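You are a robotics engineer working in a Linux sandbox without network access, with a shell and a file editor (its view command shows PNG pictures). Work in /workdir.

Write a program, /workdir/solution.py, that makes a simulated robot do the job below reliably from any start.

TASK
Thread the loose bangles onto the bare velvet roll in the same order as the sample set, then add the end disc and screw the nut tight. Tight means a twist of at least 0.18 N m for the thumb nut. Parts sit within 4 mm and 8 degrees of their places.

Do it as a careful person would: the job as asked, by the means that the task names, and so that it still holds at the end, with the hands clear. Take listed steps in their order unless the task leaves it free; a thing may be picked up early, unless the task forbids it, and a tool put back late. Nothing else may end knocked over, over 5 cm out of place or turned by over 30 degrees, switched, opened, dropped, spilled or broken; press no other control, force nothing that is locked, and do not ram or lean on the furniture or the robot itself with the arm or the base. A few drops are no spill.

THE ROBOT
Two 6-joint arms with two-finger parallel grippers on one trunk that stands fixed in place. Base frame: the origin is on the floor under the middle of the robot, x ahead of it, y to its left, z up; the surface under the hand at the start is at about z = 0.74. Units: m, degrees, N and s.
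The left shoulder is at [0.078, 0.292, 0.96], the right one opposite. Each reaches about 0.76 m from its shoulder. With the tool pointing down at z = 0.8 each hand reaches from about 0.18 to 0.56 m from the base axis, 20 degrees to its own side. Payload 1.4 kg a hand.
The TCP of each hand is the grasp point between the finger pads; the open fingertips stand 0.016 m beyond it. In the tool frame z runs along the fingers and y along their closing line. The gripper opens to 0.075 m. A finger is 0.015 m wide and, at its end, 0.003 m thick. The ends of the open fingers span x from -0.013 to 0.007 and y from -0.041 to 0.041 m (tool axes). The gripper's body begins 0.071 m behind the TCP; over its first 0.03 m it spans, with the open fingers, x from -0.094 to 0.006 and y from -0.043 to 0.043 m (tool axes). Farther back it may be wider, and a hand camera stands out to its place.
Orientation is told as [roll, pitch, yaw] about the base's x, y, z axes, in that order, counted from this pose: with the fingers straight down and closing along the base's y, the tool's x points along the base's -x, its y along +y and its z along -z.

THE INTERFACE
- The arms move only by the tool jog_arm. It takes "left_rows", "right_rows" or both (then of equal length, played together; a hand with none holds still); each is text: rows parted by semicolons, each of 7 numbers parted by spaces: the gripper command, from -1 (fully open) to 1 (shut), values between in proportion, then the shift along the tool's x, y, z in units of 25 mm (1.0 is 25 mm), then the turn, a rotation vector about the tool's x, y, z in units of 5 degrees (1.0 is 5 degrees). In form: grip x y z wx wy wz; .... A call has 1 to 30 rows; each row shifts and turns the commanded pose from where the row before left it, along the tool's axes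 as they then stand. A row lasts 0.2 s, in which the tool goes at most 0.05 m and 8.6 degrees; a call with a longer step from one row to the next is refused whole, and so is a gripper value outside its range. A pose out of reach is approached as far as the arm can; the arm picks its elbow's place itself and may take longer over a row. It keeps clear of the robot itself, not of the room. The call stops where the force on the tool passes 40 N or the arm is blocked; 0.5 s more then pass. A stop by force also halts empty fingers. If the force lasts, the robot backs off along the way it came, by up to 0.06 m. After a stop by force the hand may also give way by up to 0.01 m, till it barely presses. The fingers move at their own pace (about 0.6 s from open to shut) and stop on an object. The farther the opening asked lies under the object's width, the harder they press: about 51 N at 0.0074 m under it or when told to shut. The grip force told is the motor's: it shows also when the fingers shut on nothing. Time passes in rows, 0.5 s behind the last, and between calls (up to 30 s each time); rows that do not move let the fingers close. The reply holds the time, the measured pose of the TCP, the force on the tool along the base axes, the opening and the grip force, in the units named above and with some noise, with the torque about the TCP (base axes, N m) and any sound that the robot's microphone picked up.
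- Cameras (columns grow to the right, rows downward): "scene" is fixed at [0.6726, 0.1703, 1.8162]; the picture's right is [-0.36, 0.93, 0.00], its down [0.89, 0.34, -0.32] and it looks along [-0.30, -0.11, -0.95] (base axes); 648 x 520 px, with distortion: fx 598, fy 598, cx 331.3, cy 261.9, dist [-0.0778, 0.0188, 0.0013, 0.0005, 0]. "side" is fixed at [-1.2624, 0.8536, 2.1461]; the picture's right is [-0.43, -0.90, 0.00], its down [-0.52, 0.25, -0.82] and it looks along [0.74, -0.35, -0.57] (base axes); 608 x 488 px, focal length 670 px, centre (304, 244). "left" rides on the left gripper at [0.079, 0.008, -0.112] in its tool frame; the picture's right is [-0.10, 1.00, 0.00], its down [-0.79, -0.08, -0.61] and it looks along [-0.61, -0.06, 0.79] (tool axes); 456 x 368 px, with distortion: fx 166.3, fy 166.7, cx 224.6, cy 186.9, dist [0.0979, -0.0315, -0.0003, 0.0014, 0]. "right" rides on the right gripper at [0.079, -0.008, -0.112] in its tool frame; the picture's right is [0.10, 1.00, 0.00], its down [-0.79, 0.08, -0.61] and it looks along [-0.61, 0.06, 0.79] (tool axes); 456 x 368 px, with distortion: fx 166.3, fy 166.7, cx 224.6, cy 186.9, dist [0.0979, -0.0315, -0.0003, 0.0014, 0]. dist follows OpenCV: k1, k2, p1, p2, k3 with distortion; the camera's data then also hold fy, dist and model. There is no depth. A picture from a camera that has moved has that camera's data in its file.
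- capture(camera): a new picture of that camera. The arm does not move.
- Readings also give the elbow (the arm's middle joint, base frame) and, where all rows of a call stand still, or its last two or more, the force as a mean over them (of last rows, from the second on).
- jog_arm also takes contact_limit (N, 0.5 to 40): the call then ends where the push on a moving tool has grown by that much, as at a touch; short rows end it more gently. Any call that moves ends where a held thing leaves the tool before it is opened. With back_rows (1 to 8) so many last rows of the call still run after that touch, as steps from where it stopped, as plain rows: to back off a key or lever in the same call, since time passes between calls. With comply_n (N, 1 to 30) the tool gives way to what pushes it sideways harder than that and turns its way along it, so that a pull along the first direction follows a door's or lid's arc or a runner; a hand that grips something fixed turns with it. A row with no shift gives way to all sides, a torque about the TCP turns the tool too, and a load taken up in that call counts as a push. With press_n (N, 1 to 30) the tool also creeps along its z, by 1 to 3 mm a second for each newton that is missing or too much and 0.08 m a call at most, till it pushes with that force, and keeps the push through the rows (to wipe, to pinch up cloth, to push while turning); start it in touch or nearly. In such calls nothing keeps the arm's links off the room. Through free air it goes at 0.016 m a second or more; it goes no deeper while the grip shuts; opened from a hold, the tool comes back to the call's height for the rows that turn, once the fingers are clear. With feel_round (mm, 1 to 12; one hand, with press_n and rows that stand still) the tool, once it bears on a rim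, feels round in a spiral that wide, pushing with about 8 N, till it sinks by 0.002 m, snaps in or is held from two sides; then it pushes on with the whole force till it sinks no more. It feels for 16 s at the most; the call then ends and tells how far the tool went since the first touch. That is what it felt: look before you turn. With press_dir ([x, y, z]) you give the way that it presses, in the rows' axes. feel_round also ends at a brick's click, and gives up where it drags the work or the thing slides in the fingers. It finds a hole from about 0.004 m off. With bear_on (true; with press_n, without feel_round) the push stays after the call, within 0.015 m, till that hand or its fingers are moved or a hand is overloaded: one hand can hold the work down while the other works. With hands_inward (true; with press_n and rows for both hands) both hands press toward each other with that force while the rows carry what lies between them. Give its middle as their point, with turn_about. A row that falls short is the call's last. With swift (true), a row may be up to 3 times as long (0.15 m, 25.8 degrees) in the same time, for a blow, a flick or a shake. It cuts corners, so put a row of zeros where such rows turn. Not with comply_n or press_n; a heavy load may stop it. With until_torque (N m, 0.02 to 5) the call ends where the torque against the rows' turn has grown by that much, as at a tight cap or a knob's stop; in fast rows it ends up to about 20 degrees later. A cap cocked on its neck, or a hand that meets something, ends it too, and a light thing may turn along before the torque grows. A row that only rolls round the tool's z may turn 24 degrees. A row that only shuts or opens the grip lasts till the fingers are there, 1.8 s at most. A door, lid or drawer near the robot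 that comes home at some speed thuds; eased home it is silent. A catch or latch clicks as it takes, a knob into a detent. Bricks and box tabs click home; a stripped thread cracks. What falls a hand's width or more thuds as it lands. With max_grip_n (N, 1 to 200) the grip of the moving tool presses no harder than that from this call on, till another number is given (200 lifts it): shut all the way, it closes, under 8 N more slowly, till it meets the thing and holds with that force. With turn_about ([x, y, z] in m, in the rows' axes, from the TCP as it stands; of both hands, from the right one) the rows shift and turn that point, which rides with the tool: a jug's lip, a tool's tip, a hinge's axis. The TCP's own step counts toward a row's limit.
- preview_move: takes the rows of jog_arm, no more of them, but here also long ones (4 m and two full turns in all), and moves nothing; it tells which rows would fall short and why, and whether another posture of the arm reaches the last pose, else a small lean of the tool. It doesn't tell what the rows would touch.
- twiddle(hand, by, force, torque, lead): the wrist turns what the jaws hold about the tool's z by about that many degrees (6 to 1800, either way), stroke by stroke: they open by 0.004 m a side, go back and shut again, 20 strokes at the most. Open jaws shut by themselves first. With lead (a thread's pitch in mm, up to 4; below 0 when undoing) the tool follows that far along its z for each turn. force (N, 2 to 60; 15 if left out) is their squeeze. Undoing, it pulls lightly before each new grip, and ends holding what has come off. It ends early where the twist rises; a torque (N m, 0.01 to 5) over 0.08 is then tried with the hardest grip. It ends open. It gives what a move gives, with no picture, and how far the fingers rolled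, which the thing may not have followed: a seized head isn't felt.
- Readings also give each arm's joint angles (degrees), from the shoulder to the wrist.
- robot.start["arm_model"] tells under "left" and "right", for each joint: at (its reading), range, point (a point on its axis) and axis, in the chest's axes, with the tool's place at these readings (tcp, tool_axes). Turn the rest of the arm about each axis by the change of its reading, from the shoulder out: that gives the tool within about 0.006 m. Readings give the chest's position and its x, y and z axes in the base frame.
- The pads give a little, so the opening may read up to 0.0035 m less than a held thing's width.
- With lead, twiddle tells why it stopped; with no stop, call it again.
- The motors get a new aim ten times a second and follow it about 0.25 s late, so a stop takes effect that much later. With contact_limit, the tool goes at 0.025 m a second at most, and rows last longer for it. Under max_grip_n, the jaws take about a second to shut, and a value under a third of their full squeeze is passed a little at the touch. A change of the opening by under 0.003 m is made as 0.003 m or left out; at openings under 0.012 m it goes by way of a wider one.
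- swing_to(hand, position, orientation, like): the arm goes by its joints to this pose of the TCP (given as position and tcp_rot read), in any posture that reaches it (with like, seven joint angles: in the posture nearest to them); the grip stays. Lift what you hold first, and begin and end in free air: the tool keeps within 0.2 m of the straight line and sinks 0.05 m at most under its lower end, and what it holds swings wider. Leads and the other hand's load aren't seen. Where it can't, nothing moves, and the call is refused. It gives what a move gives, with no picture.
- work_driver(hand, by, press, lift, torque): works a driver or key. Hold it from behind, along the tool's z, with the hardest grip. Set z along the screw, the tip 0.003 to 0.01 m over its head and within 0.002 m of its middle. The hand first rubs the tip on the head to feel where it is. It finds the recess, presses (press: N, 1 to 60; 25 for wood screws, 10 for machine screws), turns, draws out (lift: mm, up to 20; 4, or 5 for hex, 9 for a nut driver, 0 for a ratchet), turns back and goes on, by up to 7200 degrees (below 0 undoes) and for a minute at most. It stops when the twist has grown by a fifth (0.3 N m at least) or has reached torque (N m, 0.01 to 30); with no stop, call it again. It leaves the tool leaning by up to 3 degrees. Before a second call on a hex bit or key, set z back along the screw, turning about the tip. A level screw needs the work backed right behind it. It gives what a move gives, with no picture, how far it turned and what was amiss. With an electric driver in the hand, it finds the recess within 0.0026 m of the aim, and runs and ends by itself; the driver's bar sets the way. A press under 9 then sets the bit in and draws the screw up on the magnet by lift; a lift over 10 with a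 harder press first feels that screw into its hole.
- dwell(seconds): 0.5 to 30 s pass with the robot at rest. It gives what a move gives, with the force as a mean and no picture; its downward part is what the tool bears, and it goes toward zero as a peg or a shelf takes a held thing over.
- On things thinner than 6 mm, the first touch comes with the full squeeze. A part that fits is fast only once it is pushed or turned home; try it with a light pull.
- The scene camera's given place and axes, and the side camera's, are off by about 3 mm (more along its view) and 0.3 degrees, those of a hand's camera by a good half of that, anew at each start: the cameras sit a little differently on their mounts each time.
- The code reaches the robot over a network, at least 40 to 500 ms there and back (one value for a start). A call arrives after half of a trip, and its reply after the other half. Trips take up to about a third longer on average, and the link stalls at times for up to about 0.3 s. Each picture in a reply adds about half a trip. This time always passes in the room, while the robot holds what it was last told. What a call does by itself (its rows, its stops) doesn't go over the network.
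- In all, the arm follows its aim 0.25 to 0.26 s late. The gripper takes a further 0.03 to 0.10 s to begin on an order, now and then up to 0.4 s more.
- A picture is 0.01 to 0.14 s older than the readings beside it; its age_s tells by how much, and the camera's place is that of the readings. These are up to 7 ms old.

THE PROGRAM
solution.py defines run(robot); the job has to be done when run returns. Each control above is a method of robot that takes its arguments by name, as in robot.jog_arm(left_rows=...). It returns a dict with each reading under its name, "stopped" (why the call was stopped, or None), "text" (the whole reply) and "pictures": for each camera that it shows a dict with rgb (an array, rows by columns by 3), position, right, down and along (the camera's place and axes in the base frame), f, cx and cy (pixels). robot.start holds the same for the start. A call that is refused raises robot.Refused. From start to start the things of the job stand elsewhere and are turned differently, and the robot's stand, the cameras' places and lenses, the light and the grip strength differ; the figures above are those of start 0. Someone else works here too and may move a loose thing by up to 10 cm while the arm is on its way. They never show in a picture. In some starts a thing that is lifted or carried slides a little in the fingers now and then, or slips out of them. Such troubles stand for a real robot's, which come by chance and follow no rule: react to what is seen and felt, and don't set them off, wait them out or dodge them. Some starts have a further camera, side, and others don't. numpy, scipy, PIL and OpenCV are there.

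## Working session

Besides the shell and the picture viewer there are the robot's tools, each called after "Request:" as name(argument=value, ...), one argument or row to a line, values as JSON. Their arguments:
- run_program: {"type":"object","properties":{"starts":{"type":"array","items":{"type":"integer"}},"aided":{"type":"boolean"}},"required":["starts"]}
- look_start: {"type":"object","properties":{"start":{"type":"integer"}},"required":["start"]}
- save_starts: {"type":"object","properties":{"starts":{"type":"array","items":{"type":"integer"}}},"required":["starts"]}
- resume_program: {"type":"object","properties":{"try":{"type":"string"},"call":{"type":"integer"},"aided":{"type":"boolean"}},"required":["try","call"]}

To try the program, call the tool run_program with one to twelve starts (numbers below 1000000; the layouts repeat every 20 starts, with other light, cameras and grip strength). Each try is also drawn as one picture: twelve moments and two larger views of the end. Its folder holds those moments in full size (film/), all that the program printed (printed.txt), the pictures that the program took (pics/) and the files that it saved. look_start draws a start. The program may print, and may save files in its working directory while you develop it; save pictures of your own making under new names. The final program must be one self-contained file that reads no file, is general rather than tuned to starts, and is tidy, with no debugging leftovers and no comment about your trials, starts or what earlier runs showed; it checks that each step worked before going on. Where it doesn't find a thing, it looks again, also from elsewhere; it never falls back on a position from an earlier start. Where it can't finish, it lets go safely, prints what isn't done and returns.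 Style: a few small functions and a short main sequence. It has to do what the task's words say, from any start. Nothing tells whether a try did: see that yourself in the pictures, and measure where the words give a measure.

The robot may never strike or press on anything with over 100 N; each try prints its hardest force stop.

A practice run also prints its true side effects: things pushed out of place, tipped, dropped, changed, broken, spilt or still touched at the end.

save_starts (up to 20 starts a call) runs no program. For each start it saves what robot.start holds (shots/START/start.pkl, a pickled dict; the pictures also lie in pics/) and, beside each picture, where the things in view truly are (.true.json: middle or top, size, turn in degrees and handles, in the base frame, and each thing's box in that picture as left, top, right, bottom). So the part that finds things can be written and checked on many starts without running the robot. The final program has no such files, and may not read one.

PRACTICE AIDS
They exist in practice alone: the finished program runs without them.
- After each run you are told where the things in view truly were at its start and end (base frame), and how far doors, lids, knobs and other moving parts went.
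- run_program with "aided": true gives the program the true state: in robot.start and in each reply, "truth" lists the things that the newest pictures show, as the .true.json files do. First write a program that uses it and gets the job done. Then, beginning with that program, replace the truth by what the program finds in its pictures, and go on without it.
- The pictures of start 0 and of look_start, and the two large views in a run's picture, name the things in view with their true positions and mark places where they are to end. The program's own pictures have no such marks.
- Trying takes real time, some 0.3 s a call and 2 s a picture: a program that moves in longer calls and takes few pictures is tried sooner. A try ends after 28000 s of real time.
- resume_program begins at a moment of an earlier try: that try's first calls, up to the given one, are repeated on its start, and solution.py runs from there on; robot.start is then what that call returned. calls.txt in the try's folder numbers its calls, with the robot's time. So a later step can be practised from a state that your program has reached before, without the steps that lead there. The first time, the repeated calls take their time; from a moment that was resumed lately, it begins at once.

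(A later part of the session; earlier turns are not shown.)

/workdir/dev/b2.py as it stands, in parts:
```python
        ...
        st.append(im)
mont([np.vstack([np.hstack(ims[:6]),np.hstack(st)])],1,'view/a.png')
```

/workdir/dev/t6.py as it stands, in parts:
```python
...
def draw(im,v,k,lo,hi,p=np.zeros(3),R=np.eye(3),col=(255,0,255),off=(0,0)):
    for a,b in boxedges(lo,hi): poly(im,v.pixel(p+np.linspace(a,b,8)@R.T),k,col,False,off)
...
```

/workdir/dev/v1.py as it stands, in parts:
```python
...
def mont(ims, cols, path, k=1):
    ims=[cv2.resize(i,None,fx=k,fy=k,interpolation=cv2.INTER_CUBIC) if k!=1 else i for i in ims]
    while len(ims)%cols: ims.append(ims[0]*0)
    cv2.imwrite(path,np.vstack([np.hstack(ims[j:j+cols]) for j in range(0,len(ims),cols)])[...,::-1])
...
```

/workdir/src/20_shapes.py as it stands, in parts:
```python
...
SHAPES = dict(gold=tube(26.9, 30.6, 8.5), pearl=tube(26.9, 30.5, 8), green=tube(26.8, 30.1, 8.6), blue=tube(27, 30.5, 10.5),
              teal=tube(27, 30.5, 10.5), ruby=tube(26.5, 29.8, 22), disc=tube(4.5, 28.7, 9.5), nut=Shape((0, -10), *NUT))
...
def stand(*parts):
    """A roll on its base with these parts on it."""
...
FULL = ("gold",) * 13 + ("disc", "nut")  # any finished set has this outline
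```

```bash
cd /workdir && cat > dev/o.sh <<'E'
#!/bin/bash
for r in "$@"; do echo "## $r"; grep -v -e '^  File' -e '^    ' -e '^$' -e Traceback /workdir/runs/$r/out.txt | cut -c1-200; done
E
chmod +x dev/o.sh; dev/o.sh 018_start200 018_start203
cat > dev/sh.py <<'E'
"""sh.py RUN idxlist [half=60] [k=3]: crops with the fits noted at run time"""
from off import *
run=sys.argv[1]; D,W,A=setup(run); idx=eval(sys.argv[2]); s=int(sys.argv[3]) if len(sys.argv)>3 else 60; k=float(sys.argv[4]) if len(sys.argv)>4 else 3; ims=[]
for i in idx:
    e=D['log'][i]; v=vw(D,W,A,i); N=e['note']; items=[]
    for key in('inspect','track','held','roll','read'):
        if N.get(key):
            kind,c,ax,q=N[key]; items.append((SHAPES.get(kind) or stand(*(e['stack'] if kind=='roll' else FULL)),c,ax,''))
    cx,cy=228,165
    if s>150: box=None
    else: box=(cx-s,cx+s,cy-s,cy+s)
    im=draw(v,items if '-n' not in sys.argv else [],k,box).copy(); cv2.putText(im,str(i),(4,16),0,.6,(255,255,0),2); ims.append(im)
mont(ims,max(1,1600//ims[0].shape[1]),'view/a.png')
E
```

```text
## 018_start200
[51|17|196] read sample q0.63 gold teal pearl blue green ruby green blue pearl teal gold
[57|18|222] read sample q0.58 gold teal pearl blue green ruby green blue pearl teal gold
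[57|18|222] ===== gold
[60|19|233] inspect left gold [ 0.239 -0.114  0.756] tilt 0 gold q0.68 d (+0.9 +0.7 +1.8) tilt 1 T(+1.5 -5.0 +0.2) tilt 0
[64|20|247] track left gold [ 0.239 -0.114  0.756] tilt 0 gold q0.61 d (+1.0 -0.4 -0.1) tilt 1 T(+1.5 -5.0 +0.2) tilt 0
[67|21|250] track left gold [ 0.24  -0.114  0.756] tilt 0 ruby q0.48 d (+0.4 -1.4 -7.3) tilt 4 T(+1.8 -5.0 +0.2) tilt 0
<run_path>.Setback: the gold part is not where it was
[67|21|250] cpu 46.313139587
## 018_start203
[50|17|172] read sample q0.63 gold teal pearl blue green ruby green blue pearl teal gold
[52|18|179] read sample q0.62 gold teal pearl blue green ruby green blue pearl teal gold
[52|18|179] ===== gold
[55|19|189] inspect right gold [ 0.376 -0.234  0.755] tilt 0 gold q0.71 d (-0.3 +0.1 +0.8) tilt 1 T(-1.4 +1.1 -1.0) tilt 0
[58|20|194] track right gold [ 0.376 -0.234  0.755] tilt 0 gold q0.69 d (-0.7 -0.3 +0.7) tilt 0 T(-1.4 +1.1 -1.0) tilt 0
[61|21|196] track right gold [ 0.375 -0.234  0.755] tilt 0 gold q0.70 d (-1.2 +0.0 +1.1) tilt 0 T(-1.7 +1.0 -0.7) tilt 0
[63|21|197] grip miss (-0.3 -1.4 +0.3) held (+1.4 +0.0 +14.3) lean 23.9
[64|21|199] STOPPED stopped in row 2 (right hand): the held thing left the tool; the commanded pose is now the measured one
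[66|22|200] held gold q0.71 in (-2.2 +0.8 +18.9) lean 23.4 roll 0.1 gap 57.2 F4.8 T(+2.8 +2.7 -1.9) tilt 1
[69|23|212]   low (+1.7 -1.6 +187.6) q0.73 t0.6 z+1.7 gold q0.75 in (-3.1 +1.0 +20.6) lean 22.5 roll -0.0 gap 57.2 F4.6 TRUE (-6.7 -2.2 +194.0) tilt 2/0
[71|24|212]   low (+1.2 -0.4 +191.4) q0.71 t0.6 z+1.4 gold q0.78 in (-3.6 +1.0 +21.6) lean 21.9 roll -0.1 gap 57.2 F4.7 TRUE (-8.1 -0.4 +198.0) tilt 1/0
[73|25|214]   low (+1.2 +1.4 +182.5) q0.72 t0.5 z+1.3 gold q0.77 in (-3.9 +1.0 +22.2) lean 21.6 roll -0.2 gap 57.2 F4.6 TRUE (-8.5 +1.0 +190.0) tilt 2/0
[75|26|214]   low (-0.2 +1.9 +172.5) q0.70 t0.4 z+1.3 gold q0.75 in (-4.2 +1.0 +22.6) lean 21.7 roll -0.3 gap 57.2 F4.3 TRUE (-10.3 +1.9 +180.0) tilt 2/0
[77|27|216]   low (+1.6 +1.9 +167.4) q0.73 t0.4 z+1.6 gold q0.75 in (-4.5 +1.0 +23.0) lean 21.5 roll -0.3 gap 57.2 F5.0 TRUE (-8.5 +1.0 +175.0) tilt 2/0
[79|28|216]   low (-0.8 +2.1 +158.2) q0.73 t0.4 z+2.4 gold q0.68 in (-4.4 +1.0 +22.7) lean 18.3 roll -0.2 gap 57.2 F5.4 TRUE (-10.7 +1.0 +167.0) tilt 0/0
[81|29|218]   low (+0.9 +1.9 +166.9) q0.71 t0.3 z+0.6 gold q0.76 in (-4.5 +1.0 +23.2) lean 18.0 roll -0.5 gap 57.2 F4.8 TRUE (-9.4 +1.4 +175.0) tilt 1/0
[83|30|219]   low (-0.2 +1.5 +153.7) q0.72 t0.3 z+1.5 gold q0.63 in (-4.3 +1.1 +22.8) lean 10.5 roll -0.8 gap 56.8 F4.3 TRUE (-9.8 +0.5 +163.0) tilt 5/0
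<run_path>.Setback: a pose is out of reach
[83|30|219] cpu 52.749342572
```

```bash
cd /workdir && rm -f view/*.png; python3 dev/sh.py 018_start200 "[18,19,20]" 65 4; cp view/a.png view/b.png; python3 dev/sh.py 018_start203 "[21,22,27]" 65 4;  python3 -c "
import cv2,numpy as np
cv2.imwrite('view/a.png',np.vstack([cv2.imread('view/b.png'),cv2.imread('view/a.png')]))"
```

```text
(no output)
```

View /workdir/view/a.png

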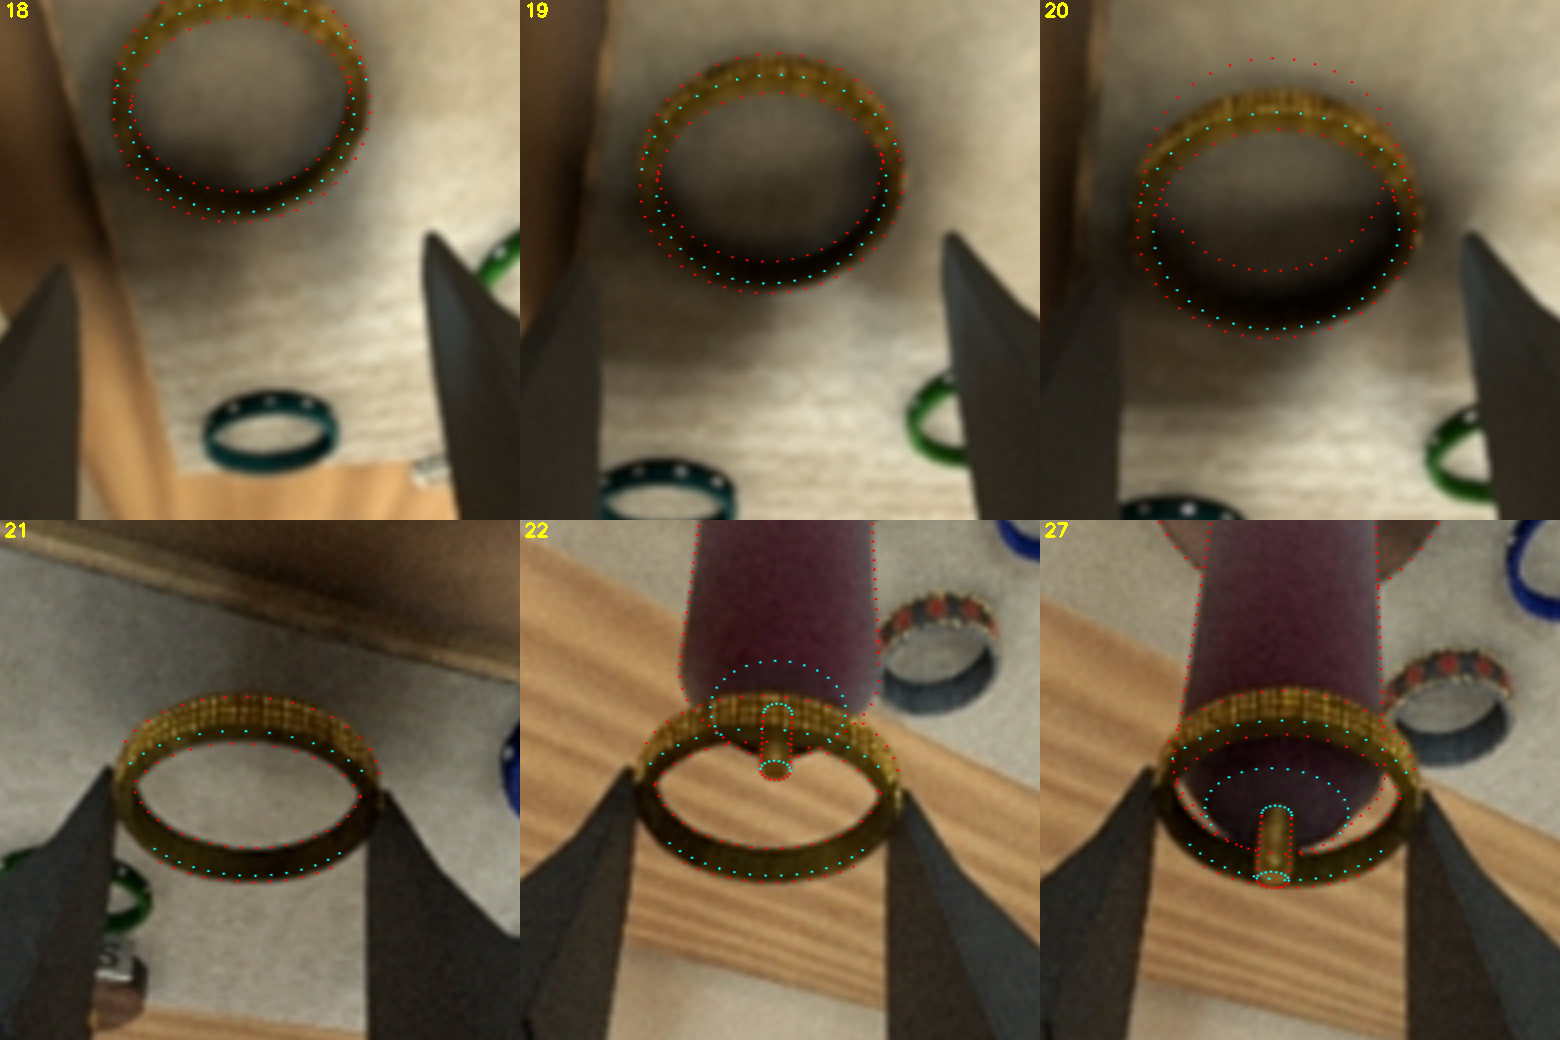

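```bash
cd /workdir && ls && ls src dev && wc -l src/*.py
```

```text
__pycache__
dev
pics
runs
shots
solution.py
src
start0
view
dev:
a1.pkl
a1.py
a2.py
a3.py
a4.py
a5.py
a6.py
a7.py
b1.py
b1b.py
b2.py
b3.py
build.sh
cal.py
cal2.py
crop.py
dbg.py
det.py
fit.py
kin.py
lib0.py
lib1.py
lib2.py
mont.py
o.sh
off.py
oracle.py
out.sh
rec.py
sh.py
sheet.py
summ.py
t1.py
t2.py
t3.py
t4.py
t5.py
t6.py
tk.py
v1.py
vis.py
x_collect.py
x_fr.py
x_survey.py
x_thread.py

src:
10_geometry.py
20_shapes.py
30_vision.py
40_world.py
50_arm.py
60_job.py
   88 src/10_geometry.py
   98 src/20_shapes.py
  243 src/30_vision.py
  105 src/40_world.py
  201 src/50_arm.py
  291 src/60_job.py
 1026 total
```

```bash
cd /workdir && cat src/10_geometry.py src/20_shapes.py src/30_vision.py
```

```text
import functools
from collections import Counter, namedtuple

import cv2
import numpy as np
from scipy import ndimage
from scipy.spatial.transform import Rotation

X, Y, UP = np.eye(3)


# ---------------------------------------------------------------- geometry

def unit(v):
    return v / (np.linalg.norm(v, axis=-1, keepdims=True) + 1e-12)


def turn(axis, degrees=1.0):
    """Rotation matrices about an axis; any number of angles or axes at once."""
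    vector = np.asarray(axis) * np.radians(degrees)[..., None]
    return Rotation.from_rotvec(vector.reshape(-1, 3)).as_matrix().reshape(*vector.shape, 3)


def apply(R, v):
    return (R @ np.asarray(v)[..., None])[..., 0]


def tool_axes(yaw, lean, roll=0.0):
    """Tool orientation: fingers down, leaning forward by `lean`, facing `yaw`."""
    return turn(UP, yaw) @ turn(-Y, lean) @ turn(X, roll) @ np.diag([-1.0, 1.0, -1.0])


def heading(v):
    return np.degrees(np.arctan2(v[..., 1], v[..., 0]))


def apart(a, b):
    """Level distance between places."""
    return np.linalg.norm((a - b)[..., :2], axis=-1)


def angle(a, b):
    return np.degrees(np.arccos(np.clip(a @ b, -1, 1)))


class Chain:
    """Closed-form kinematics of one arm, with its lengths and limits taken from the arm model."""

    def __init__(self, model, chest):
        real = np.any(model["axis"], axis=1)
        point, axis = np.array(model["point"])[real] + chest, unit(np.array(model["axis"])[real])
        tcp, R = np.array(model["tcp"]) + chest, Rotation.from_matrix(np.transpose(model["tool_axes"])).as_matrix()
        wrist = point[5] + axis[5] * ((point[4] - point[5]) @ axis[5])
        self.wrist = R.T @ (wrist - tcp)
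        self.shoulder = np.array([*point[0, :2], point[1, 2]])
        self.out, self.upper, self.fore, self.neck = np.linalg.norm(
            [point[1] - self.shoulder, point[2] - point[1], point[3] - point[2], wrist - point[3]], axis=1)
        sense = np.sign([axis[0, 2], 1, 1, 1, axis[4] @ np.cross(axis[1], UP), axis[5] @ R[:, 2]])
        room = (np.array(model["range"])[real].T - np.array(model["at"])[real]) * sense
        self.low, self.high = np.sort(room, axis=0) + self.angles(tcp, R)
        self.low[2] = max(self.low[2], 15.0)  # keep the elbow from stretching fully

    def pose(self, q):
        swing, lift, bend, nod, side, roll = np.moveaxis(q, -1, 0)
        lean = -lift - bend - nod
        reach = (self.out * X + self.upper * apply(turn(Y, lift), X) + self.fore * apply(turn(Y, lift + bend), X)
                 - self.neck * apply(turn(-Y, lean), UP))
        R = tool_axes(swing, lean, side) @ turn(UP, roll)
        return self.shoulder + apply(turn(UP, swing), reach) - apply(R, self.wrist), R

    def angles(self, p, R):
        """Joint angles for a pose of the tool; NaN where it is out of reach."""
        wrist = p + apply(R, self.wrist) - self.shoulder
        swing = heading(wrist)
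        R = turn(UP, -swing) @ R
        side, lean = np.arcsin(R[..., 1, 2]), np.arctan2(R[..., 0, 2], -R[..., 2, 2])
        across = np.cos(lean)[..., None] * R[..., 0, :] + np.sin(lean)[..., None] * R[..., 2, :]
        r = np.hypot(wrist[..., 0], wrist[..., 1]) - self.out - self.neck * np.sin(lean)
        z = wrist[..., 2] + self.neck * np.cos(lean)
        with np.errstate(invalid="ignore"):
            bend = np.arccos((r * r + z * z - self.upper ** 2 - self.fore ** 2) / (2 * self.upper * self.fore))
        lift = -np.arctan2(z, r) - np.arctan2(self.fore * np.sin(bend), self.upper + self.fore * np.cos(bend))
        roll = np.arctan2(across[..., 1], -across[..., 0])
        return np.degrees(np.stack([np.radians(swing), lift, bend, -lift - bend - lean, side, roll], -1))

    def margin(self, q):
        """Degrees left to the nearest joint limit."""
        return np.nan_to_num(np.minimum(q - self.low, self.high - q).min(-1), nan=-99.0)


# ---------------------------------------------------------------- shapes of the parts

BOARD = 0.751  # height of the board that the work stands on
BASE_TOP, ROLL_TOP, STUD_TOP = 0.016, 0.161, 0.180  # above the roll's foot
HEIGHT = dict(gold=0.010, pearl=0.010, green=0.010, blue=0.012, teal=0.012, ruby=0.024, disc=0.010, nut=0.020)
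BANGLES = list(HEIGHT)[:6]


@functools.cache
def circle(count):
    return apply(turn(UP, (np.arange(count) + 0.5) * 360 / count), X)


def frame(axis):
    x = unit(np.cross(Y, axis))
    return np.column_stack([x, np.cross(axis, x), axis])


class Shape:
    """A turned solid, given by the corners (radius, height; mm) of its section, counter-clockwise."""

    def __init__(self, *corners):
        self.corner = np.array(corners) / 1000
        self.edge = np.roll(self.corner, -1, axis=0) - self.corner
        self.normal = unit(self.edge[:, ::-1] * [1, -1])
        self.section = np.zeros((2400, 600), np.uint8)  # 0.1 mm cells, from 30 mm below the origin
        cv2.fillPoly(self.section, [np.int32((self.corner + [0, 0.03]) * 1e4)], 1)
        self.section = cv2.erode(self.section, np.ones((7, 7)))

    def hides(self, points, eye):
        """Which points have this solid between them and the eye, all in the solid's frame."""
        way, (wide, high) = unit(eye - points), self.corner.max(0)
        level = np.hypot(way[:, 0], way[:, 1]) + 1e-6
        nearest = -(points * way)[:, :2].sum(1) / level ** 2
        enter = np.maximum(nearest - wide / level, 0.001)
        leave = np.minimum(nearest + wide / level, (high - points[:, 2]) / np.maximum(way[:, 2], 1e-6))
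        ray = points[:, None] + np.linspace(enter, np.maximum(enter, leave), 40, axis=1)[..., None] * way[:, None]
        r, z = np.int32(np.hypot(ray[..., 0], ray[..., 1]) * 1e4), np.int32((ray[..., 2] + 0.03) * 1e4)
        return self.section[z.clip(0, 2399), r.clip(0, 599)].any(1)

    def facing(self, around, eye):
        """For each face and direction round the axis: does it face the eye?"""
        return self.normal[:, :1] * (around @ eye) + self.normal[:, 1:] * eye[2] > (self.normal * self.corner).sum(1)[:, None]

    def outline(self, eye):
        """Points, tangents (with the solid on their left) and weights of the edges seen from the eye."""
        parts = []
        for i, ((r, z), (dr, dz), (nr, nz)) in enumerate(zip(self.corner, self.edge, self.normal)):
            if r > 0:
                around = circle(int(16 + 900 * r))
                before, after = 1 * self.facing(around, eye)[[i - 1, i]]
                crease = 0.4 * (self.normal[i - 1] @ self.normal[i] < 0.7)
                parts.append((around * r + z * UP, np.cross(UP, around) * (2 * after - 1)[:, None],
                              np.array([0, 1, crease])[before + after]))
            graze = (nr * r + nz * (z - eye[2])) / (nr * np.hypot(*eye[:2]) + 1e-12)
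            if r + dr > 0 and abs(graze) < 1:
                count = int(1 + abs(dz) / (0.0015 + 0.1 * r))
                t = ((np.arange(count) + 0.5) / count)[:, None]
                for side in (1, -1):
                    way = turn(UP, heading(eye) + side * np.degrees(np.arccos(graze))) @ X
                    parts.append((way * (r + dr * t) + UP * (z + dz * t), side * (way * dr + UP * dz) + 0 * t, np.ones(count)))
        points, tangents, weights = (np.concatenate(part) for part in zip(*parts))
        seen = (weights > 0) & ~self.hides(points, eye)
        return points[seen], unit(tangents[seen]), weights[seen]

    def surface(self, eye):
        """Points on the faces seen from the eye."""
        around, middle = circle(32), self.corner + self.edge / 2
        points = middle[:, :1, None] * around + middle[:, 1:, None] * UP
        sight = unit(eye - points)
        square = self.normal[:, :1] * (sight * around).sum(-1) + self.normal[:, 1:] * sight[..., 2]
        points = points[(square * np.linalg.norm(self.edge, axis=1)[:, None] > 0.002) & (middle[:, :1] > 0)]
        return points[~self.hides(points, eye)]


def tube(inner, outer, height):
    return Shape((inner, -height / 2), (outer, -height / 2), (outer, height / 2), (inner, height / 2))


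NUT = [(14, -10), (14, 3), (11.5, 4), (11, 7), (7, 9.5), (0, 10)]
SHAPES = dict(gold=tube(26.9, 30.6, 8.5), pearl=tube(26.9, 30.5, 8), green=tube(26.8, 30.1, 8.6), blue=tube(27, 30.5, 10.5),
              teal=tube(27, 30.5, 10.5), ruby=tube(26.5, 29.8, 22), disc=tube(4.5, 28.7, 9.5), nut=Shape((0, -10), *NUT))


@functools.cache
def stand(*parts):
    """A roll on its base with these parts on it."""
    top = 16 + 1000 * sum(HEIGHT[kind] for kind in parts if kind in BANGLES)
    corners = [(0, 0), (55, 0), (54.7, 16)] + [(30.4, 16), (30.4, top)] * bool(parts) + [(25.8, top)]
    corners += [(25.8, 150)] * (top < 149) + [(17, 161)] + [(28.7, 161.5), (28.7, 171)] * ("disc" in parts)
    if "nut" in parts:
        return Shape(*corners, *((r, z + 181.5) for r, z in NUT))
    return Shape(*corners, (3.6, corners[-1][1]), (3.6, 179), (0, 179))


FULL = ("gold",) * 13 + ("disc", "nut")  # any finished set has this outline


# ---------------------------------------------------------------- seeing

def camera_pose(picture):
    axes = np.column_stack([picture["right"], picture["down"], picture["along"]])
    return np.array(picture["position"], float), Rotation.from_matrix(axes).as_matrix()


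class View:
    """A hand camera's picture together with where the camera and the tool really were."""

    def __init__(self, picture, arm):
        eye, axes = camera_pose(picture)
        R = axes @ arm.mount[1].T
        self.q = arm.chain.angles(eye - R @ arm.mount[0], R)
        (self.eye, self.axes), self.tool, self.gap = arm.camera(self.q), arm.true(self.q), picture["gap"]
        self.rgb = picture["rgb"].astype(np.float32) + 12
        self.focal = np.array([picture["f"], picture.get("fy", picture["f"])])
        self.middle, self.lens = np.array([picture["cx"], picture["cy"]]), picture.get("dist", np.zeros(5))
        self.world, self.screens = arm.world, arm.world.screens()  # (shape, centre, axis) of solids that may stand in the way

    def pixel(self, points):
        local = (points - self.eye) @ self.axes
        x, y = np.moveaxis(local[..., :2] / np.maximum(local[..., 2:], 1e-3), -1, 0)
        k1, k2, p1, p2, k3 = self.lens
        r2 = np.minimum(x * x + y * y, 3.2)
        grow = 1 + r2 * (k1 + r2 * (k2 + r2 * k3))
        bent = [x * grow + 2 * p1 * x * y + p2 * (r2 + 2 * x * x), y * grow + p1 * (r2 + 2 * y * y) + 2 * p2 * x * y]
        return np.stack(bent, -1) * self.focal + self.middle

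    def read(self, pixels):
        grid = pixels.reshape(-1, pixels.shape[-2], 2).astype(np.float32)
        values = cv2.remap(self.rgb, grid, None, cv2.INTER_CUBIC, borderMode=cv2.BORDER_REPLICATE)
        return np.maximum(values, 8).reshape(*pixels.shape[:-1], 3)

    def colours(self, points):
        """Logarithms of red, green and blue at points in the room."""
        return np.log(self.read(self.pixel(points)))

    def framed(self, points):
        """Which points lie inside the picture and not behind the gripper."""
        pixels = self.pixel(points)
        inside = ((pixels > 2) & (pixels < np.array(self.rgb.shape[1::-1]) - 3)).all(-1)
        eye, ray = (self.eye - self.tool[0]) @ self.tool[1], (points - self.eye) @ self.tool[1]
        with np.errstate(all="ignore"):
            _, y, z = np.moveaxis(eye + ray * (0.007 - eye[0]) / ray[..., :1], -1, 0)
        beside = abs(y) - self.gap / 2
        finger = (z < 0.022) & (beside > -0.002 - 0.3 * (0.016 - z).clip(0)) & (beside < 0.006 + 0.5 * (0.016 - z))
        return inside & ~((ray[..., 0] < 0) & (finger | (z < -0.04)))

    def shows(self, points):
        seen = self.framed(points)
        for shape, centre, axis in self.screens:
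            seen &= ~shape.hides((points - centre) @ frame(axis), (self.eye - centre) @ frame(axis))
        return seen


def edges(view, shape, centre, axis):
    """A shape's edges that the picture can show, in the shape's frame, and their share of all its edges."""
    R = frame(axis)
    points, tangents, weights = shape.outline((view.eye - centre) @ R)
    seen = view.shows(centre + points @ R.T)
    return points[seen], tangents[seen], weights[seen], weights[seen].sum() / weights.sum()


def tints(view, shape, centre, axis):
    """Colours found on a shape's faces, darkest first."""
    R = frame(axis)
    points = centre + shape.surface((view.eye - centre) @ R) @ R.T
    seen = view.shows(points)
    colours = view.colours(points[seen] if seen.any() else centre[None])
    return colours[np.argsort(colours.sum(1))]


def edge_strength(view, points, tangents, weights, reach, own):
    """Contrast across edges, for every half pixel up to `reach` beside them.

    Given the thing's `own` colour, its contours count only where they lead from the background to that colour.
    """
    pixels = view.pixel(points)
    along = unit(view.pixel(points + 1e-4 * tangents) - pixels)
    across, offsets = along[:, ::-1] * [1, -1], np.arange(-reach - 0.5, reach + 0.6, 0.5)
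    line = pixels[:, None] + offsets[:, None] * across[:, None]
    profile = sum(view.read(line + shift * along[:, None]) for shift in (-1, 0, 1)) / 3
    level = profile.mean(1, keepdims=True) / 2 + profile.mean((1, 2), keepdims=True) / 2
    change = (profile[:, 2:] - profile[:, :-2]) / level
    strength = np.linalg.norm(change, axis=-1)
    if own is not None:
        strength *= ((change * (np.exp(own) - profile[:, :2].mean(1, keepdims=True))).sum(-1) > 0) | (weights < 1)[:, None]
    return pixels, across, offsets[1:-1], strength


def fit(view, shape, centre, axis=UP, slack=0.02, sway=10.0, rise=None, widths=(2, 1.5, 1, 0.7), plain=True):
    """Slide a shape onto its edges in the picture; returns centre, axis and how well they show (0 to 1).

    `slack` and `rise` (m) and `sway` (degrees) tell how far off the first guess may be; `plain` things have one colour.
    """
    trust = np.diag(np.array([slack, slack, rise or slack, np.radians(sway), np.radians(sway)]) ** -2.0)
    start, R0, moved = centre, frame(axis), np.zeros(5)
    for width in widths:
        local, tangents, weights, share = edges(view, shape, centre, axis)
        if share < 0.3:
            return centre, axis, 0.0
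        R, own = frame(axis), np.median(tints(view, shape, centre, axis), axis=0) if plain else None
        for _ in range(3):
            points = centre + local @ R.T
            pixels, across, offsets, strength = edge_strength(view, points, tangents @ R.T, weights, np.ceil(3 * width), own)
            vote = (strength + 0.01) ** 3 * np.exp(-(offsets / width) ** 2 / 2)
            off = vote @ offsets / vote.sum(1)
            weight = weights * np.minimum(4 * strength[:, abs(offsets) <= width].max(1), 1) / (1 + (off / width) ** 2)
            ways = [X, Y, UP, np.cross(R0[:, 0], points - centre), np.cross(R0[:, 1], points - centre)]
            J = np.column_stack([((view.pixel(points + 1e-4 * way) - pixels) * across).sum(1) * 1e4 for way in ways])
            moved += np.linalg.solve(J.T * weight @ J + trust, J.T * weight @ off - trust @ moved)
            centre, tip = start + moved[:3], turn(R0[:, :2] @ np.degrees(moved[3:]))
            R, axis = turn(np.cross(axis, tip @ R0[:, 2]), 180 / np.pi) @ R, tip @ R0[:, 2]
    _, _, offsets, strength = edge_strength(view, centre + local @ R.T, tangents @ R.T, weights, 2.5, own)
    sharp = (strength[:, abs(offsets) < 0.6].max(1) - 0.02).clip(0) / (strength.max(1) + 0.02)
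    return centre, axis, (sharp ** 2) @ weights / weights.sum() * min(1, 0.3 + share)


def round_things(view, height, on, off, cell=0.003):
    """Places on a level plane where a circle of radius `on` differs all round from the radii `off`."""
    grid = np.stack(np.meshgrid(np.arange(0.1, 0.78, cell), np.arange(-0.66, 0.66, cell), [height], indexing="ij"), -1)[:, :, 0]
    top = cv2.GaussianBlur(view.colours(grid), (0, 0), 0.6)
    seen = view.framed(grid) & (unit(view.eye - grid)[..., 2] > 0.5)

    def shifted(by):
        return cv2.warpAffine(top, np.array([[1, 0, -by[1] / cell], [0, 1, -by[0] / cell]]), top.shape[1::-1])

    contrast = []
    for way in circle(16):
        here = shifted(way * on)
        steps = np.array([here - shifted(way * r) for r in off])
        contrast.append(steps.min(0).clip(0) + steps.max(0).clip(None, 0))
    contrast = np.array(contrast)
    score = np.sort((contrast * unit(contrast.mean(0))).sum(-1), axis=0)[3:9].mean(0)
    score *= ndimage.uniform_filter(seen * 1.0, int(2 * on / cell) + 3) > 0.85
    peaks = (score == ndimage.maximum_filter(score, 11)) & (score > 0.04)
    return grid[peaks][np.argsort(-score[peaks])]


Sight = namedtuple("Sight", "kind centre axis quality")
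HUES = dict(blue=108, teal=173, green=228, gold=281)  # directions from grey, by (red, blue) against green
PATTERNS = dict(green=(0.028, (0.016, 0.041)), ruby=(0.028, (0.05,)), disc=(0.019, (0.041,)), nut=(0.006, (0.024,)))


def hue(colour):
    return colour[..., [0, 2]] - colour[..., 1:2] - [0.09, -0.16]


def is_velvet(colour):
    red, blue = np.moveaxis(hue(colour), -1, 0)
    return (red > 0.05) & (blue > 0.16)


def named(view, kind, centre, axis):
    """What a thing with the outline of `kind` is, by its colour; None if it is none of the parts."""
    colours = tints(view, SHAPES[kind], centre, axis)
    dark, light = np.median(colours[:len(colours) // 2 + 1], axis=0), colours[len(colours) * 3 // 4]
    ground = np.median(view.colours(centre + circle(16) * (0.025 if kind == "nut" else 0.045)), axis=0)
    shade = hue(dark) - hue(ground) * min(0.7, np.exp((dark - ground).mean())) * (kind in BANGLES)  # blur mixes the ground in
    strength, nearest = max((shade @ (turn(UP, way) @ X)[:2], name) for name, way in HUES.items())
    if kind == "nut":
        return kind if strength > 0.25 and nearest == "gold" else None
    inside = np.median(view.colours(centre + circle(12) @ frame(axis).T * 0.01), axis=0)
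    solid = np.linalg.norm(inside - light) < 0.5 * np.linalg.norm(inside - ground)
    brown = min(hue(light)[0], hue(dark)[0]) > 0.04 and -0.3 < hue(light)[1] < 0.12 and (light - ground).mean() < -0.1
    if solid and brown:
        return "disc"
    faint = max(0.15, 0.055 / np.linalg.norm(view.eye - centre)) + 0.1 * (nearest == "blue")
    if strength > faint and (dark - ground).mean() < -0.2:
        return nearest
    return "ruby" if (dark - ground).mean() < -0.5 else "pearl" if (light - ground).mean() > -0.1 else None


def recognise(view, kind, centre, axis=UP):
    """Fit a part from about here; if its colour tells of another kind, fit that one."""
    for _ in range(2):
        centre, axis, quality = fit(view, SHAPES[kind], centre, axis, sway=1 if kind == "nut" else 12)
        likely = quality and abs(centre[2] - BOARD) < 0.05 and axis[2] > 0.8 and unit(view.eye - centre) @ axis > 0.35
        name = named(view, kind, centre, axis) if likely else None
        if name in (kind, None):
            break
        kind = name
    return Sight(kind, centre, axis, quality * (name == kind))


def recognise_tilted(view, kind, centre):
    """The best fit of a part that may lie flat or aslant."""
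    axes = [UP] + list(unit(UP + 0.3 * circle(5))) * (kind != "nut")
    return max((recognise(view, kind, centre, axis) for axis in axes), key=lambda sight: sight.quality)


def loose_parts(view, patterns=tuple(PATTERNS), known=()):
    """All parts that show well in a picture."""
    sights = list(known)
    for kind in patterns:
        for guess in round_things(view, BOARD + HEIGHT[kind] / 2 - 0.002, *PATTERNS[kind])[:12]:
            if view.shows(guess + circle(8) * 0.02).mean() > 0.6 and all(apart(guess, s.centre) > 0.04 or s.quality < 0.7 for s in sights):
                sights.append((recognise_tilted if kind == "ruby" else recognise)(view, kind, guess))
    found = []
    for sight in sorted(sights, key=lambda s: -s.quality):
        if sight.quality > 0.52 and all(apart(sight.centre, s.centre) > 0.035 for s in found):
            found.append(sight)
    return found


def recognise_stand(view, kind, foot, parts=(), sway=4):
    """Fit the roll (carrying `parts`) or the sample set from about here; only the roll shows velvet."""
    shape = stand(*(parts if kind == "roll" else FULL))
    foot, axis, quality = fit(view, shape, foot, sway=sway, widths=(3, 2, 1.5, 1, 0.7), plain=False)
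    side = foot + np.linspace(0.07, 0.145, 16)[:, None] * axis + 0.026 * unit((view.eye - foot) * [1, 1, 0])
    seen = view.framed(side)
    likely = seen.sum() > 5 and (parts or (is_velvet(view.colours(side))[seen].mean() > 0.5) == (kind == "roll"))
    return Sight(kind, foot, axis, quality * bool(likely))


def stand_guesses(view):
    """Where a round base shows, or a nut or stud on top of a stand."""
    bases, tops = round_things(view, BOARD + 0.012, 0.046, (0.066,)), round_things(view, BOARD + 0.168, 0.02, (0.04,))
    return np.vstack([bases[:4], tops[:3]]) * [1, 1, 0] + BOARD * UP


BANDS = dict(gold=(0.22, -0.76, -0.27), teal=(-0.7, 0.07, -0.5), pearl=(-0.03, -0.02, 0.18), blue=(-0.28, 0.72, -0.5),
             green=(-0.6, -0.59, -0.48), ruby=(0.28, -0.1, -0.2), velvet=(0.35, 0.25, -0.15), base=(0.15, -0.06, 0))  # hue, lightness


def read_stack(view, foot, axis):
    """The bangles on a roll, bottom first: the run of known heights that best explains its bands of colour."""
    ways = apply(turn(UP, heading(view.eye - foot) + np.linspace(-40, 40, 31)), X)
    colours = view.colours(foot + np.arange(0.0105, 0.159, 0.001)[:, None, None] * axis + 0.03 * ways).mean(1)
    wood = view.colours(foot + BASE_TOP * axis + 0.041 * ways).mean()
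    rows = np.column_stack([hue(colours), 0.6 * (colours.mean(1) - wood)])
    cost = {kind: np.append(0, np.linalg.norm(rows - band, axis=1).clip(0, 0.7).cumsum()) for kind, band in BANDS.items()}
    best = {row: (cost["base"][row], ()) for row in range(14)}
    for row in range(len(rows)):
        for kind in BANGLES if row in best else ():
            for end in round(HEIGHT[kind] * 1000) + row + np.arange(-1, 3):
                if end <= len(rows):
                    option = best[row][0] + cost[kind][end] - cost[kind][row] + 0.5, best[row][1] + (kind,)
                    best[end] = min(best.get(end, option), option)
    return min((value + cost["velvet"][-1] - cost["velvet"][row], kinds) for row, (value, kinds) in best.items())[1]
```

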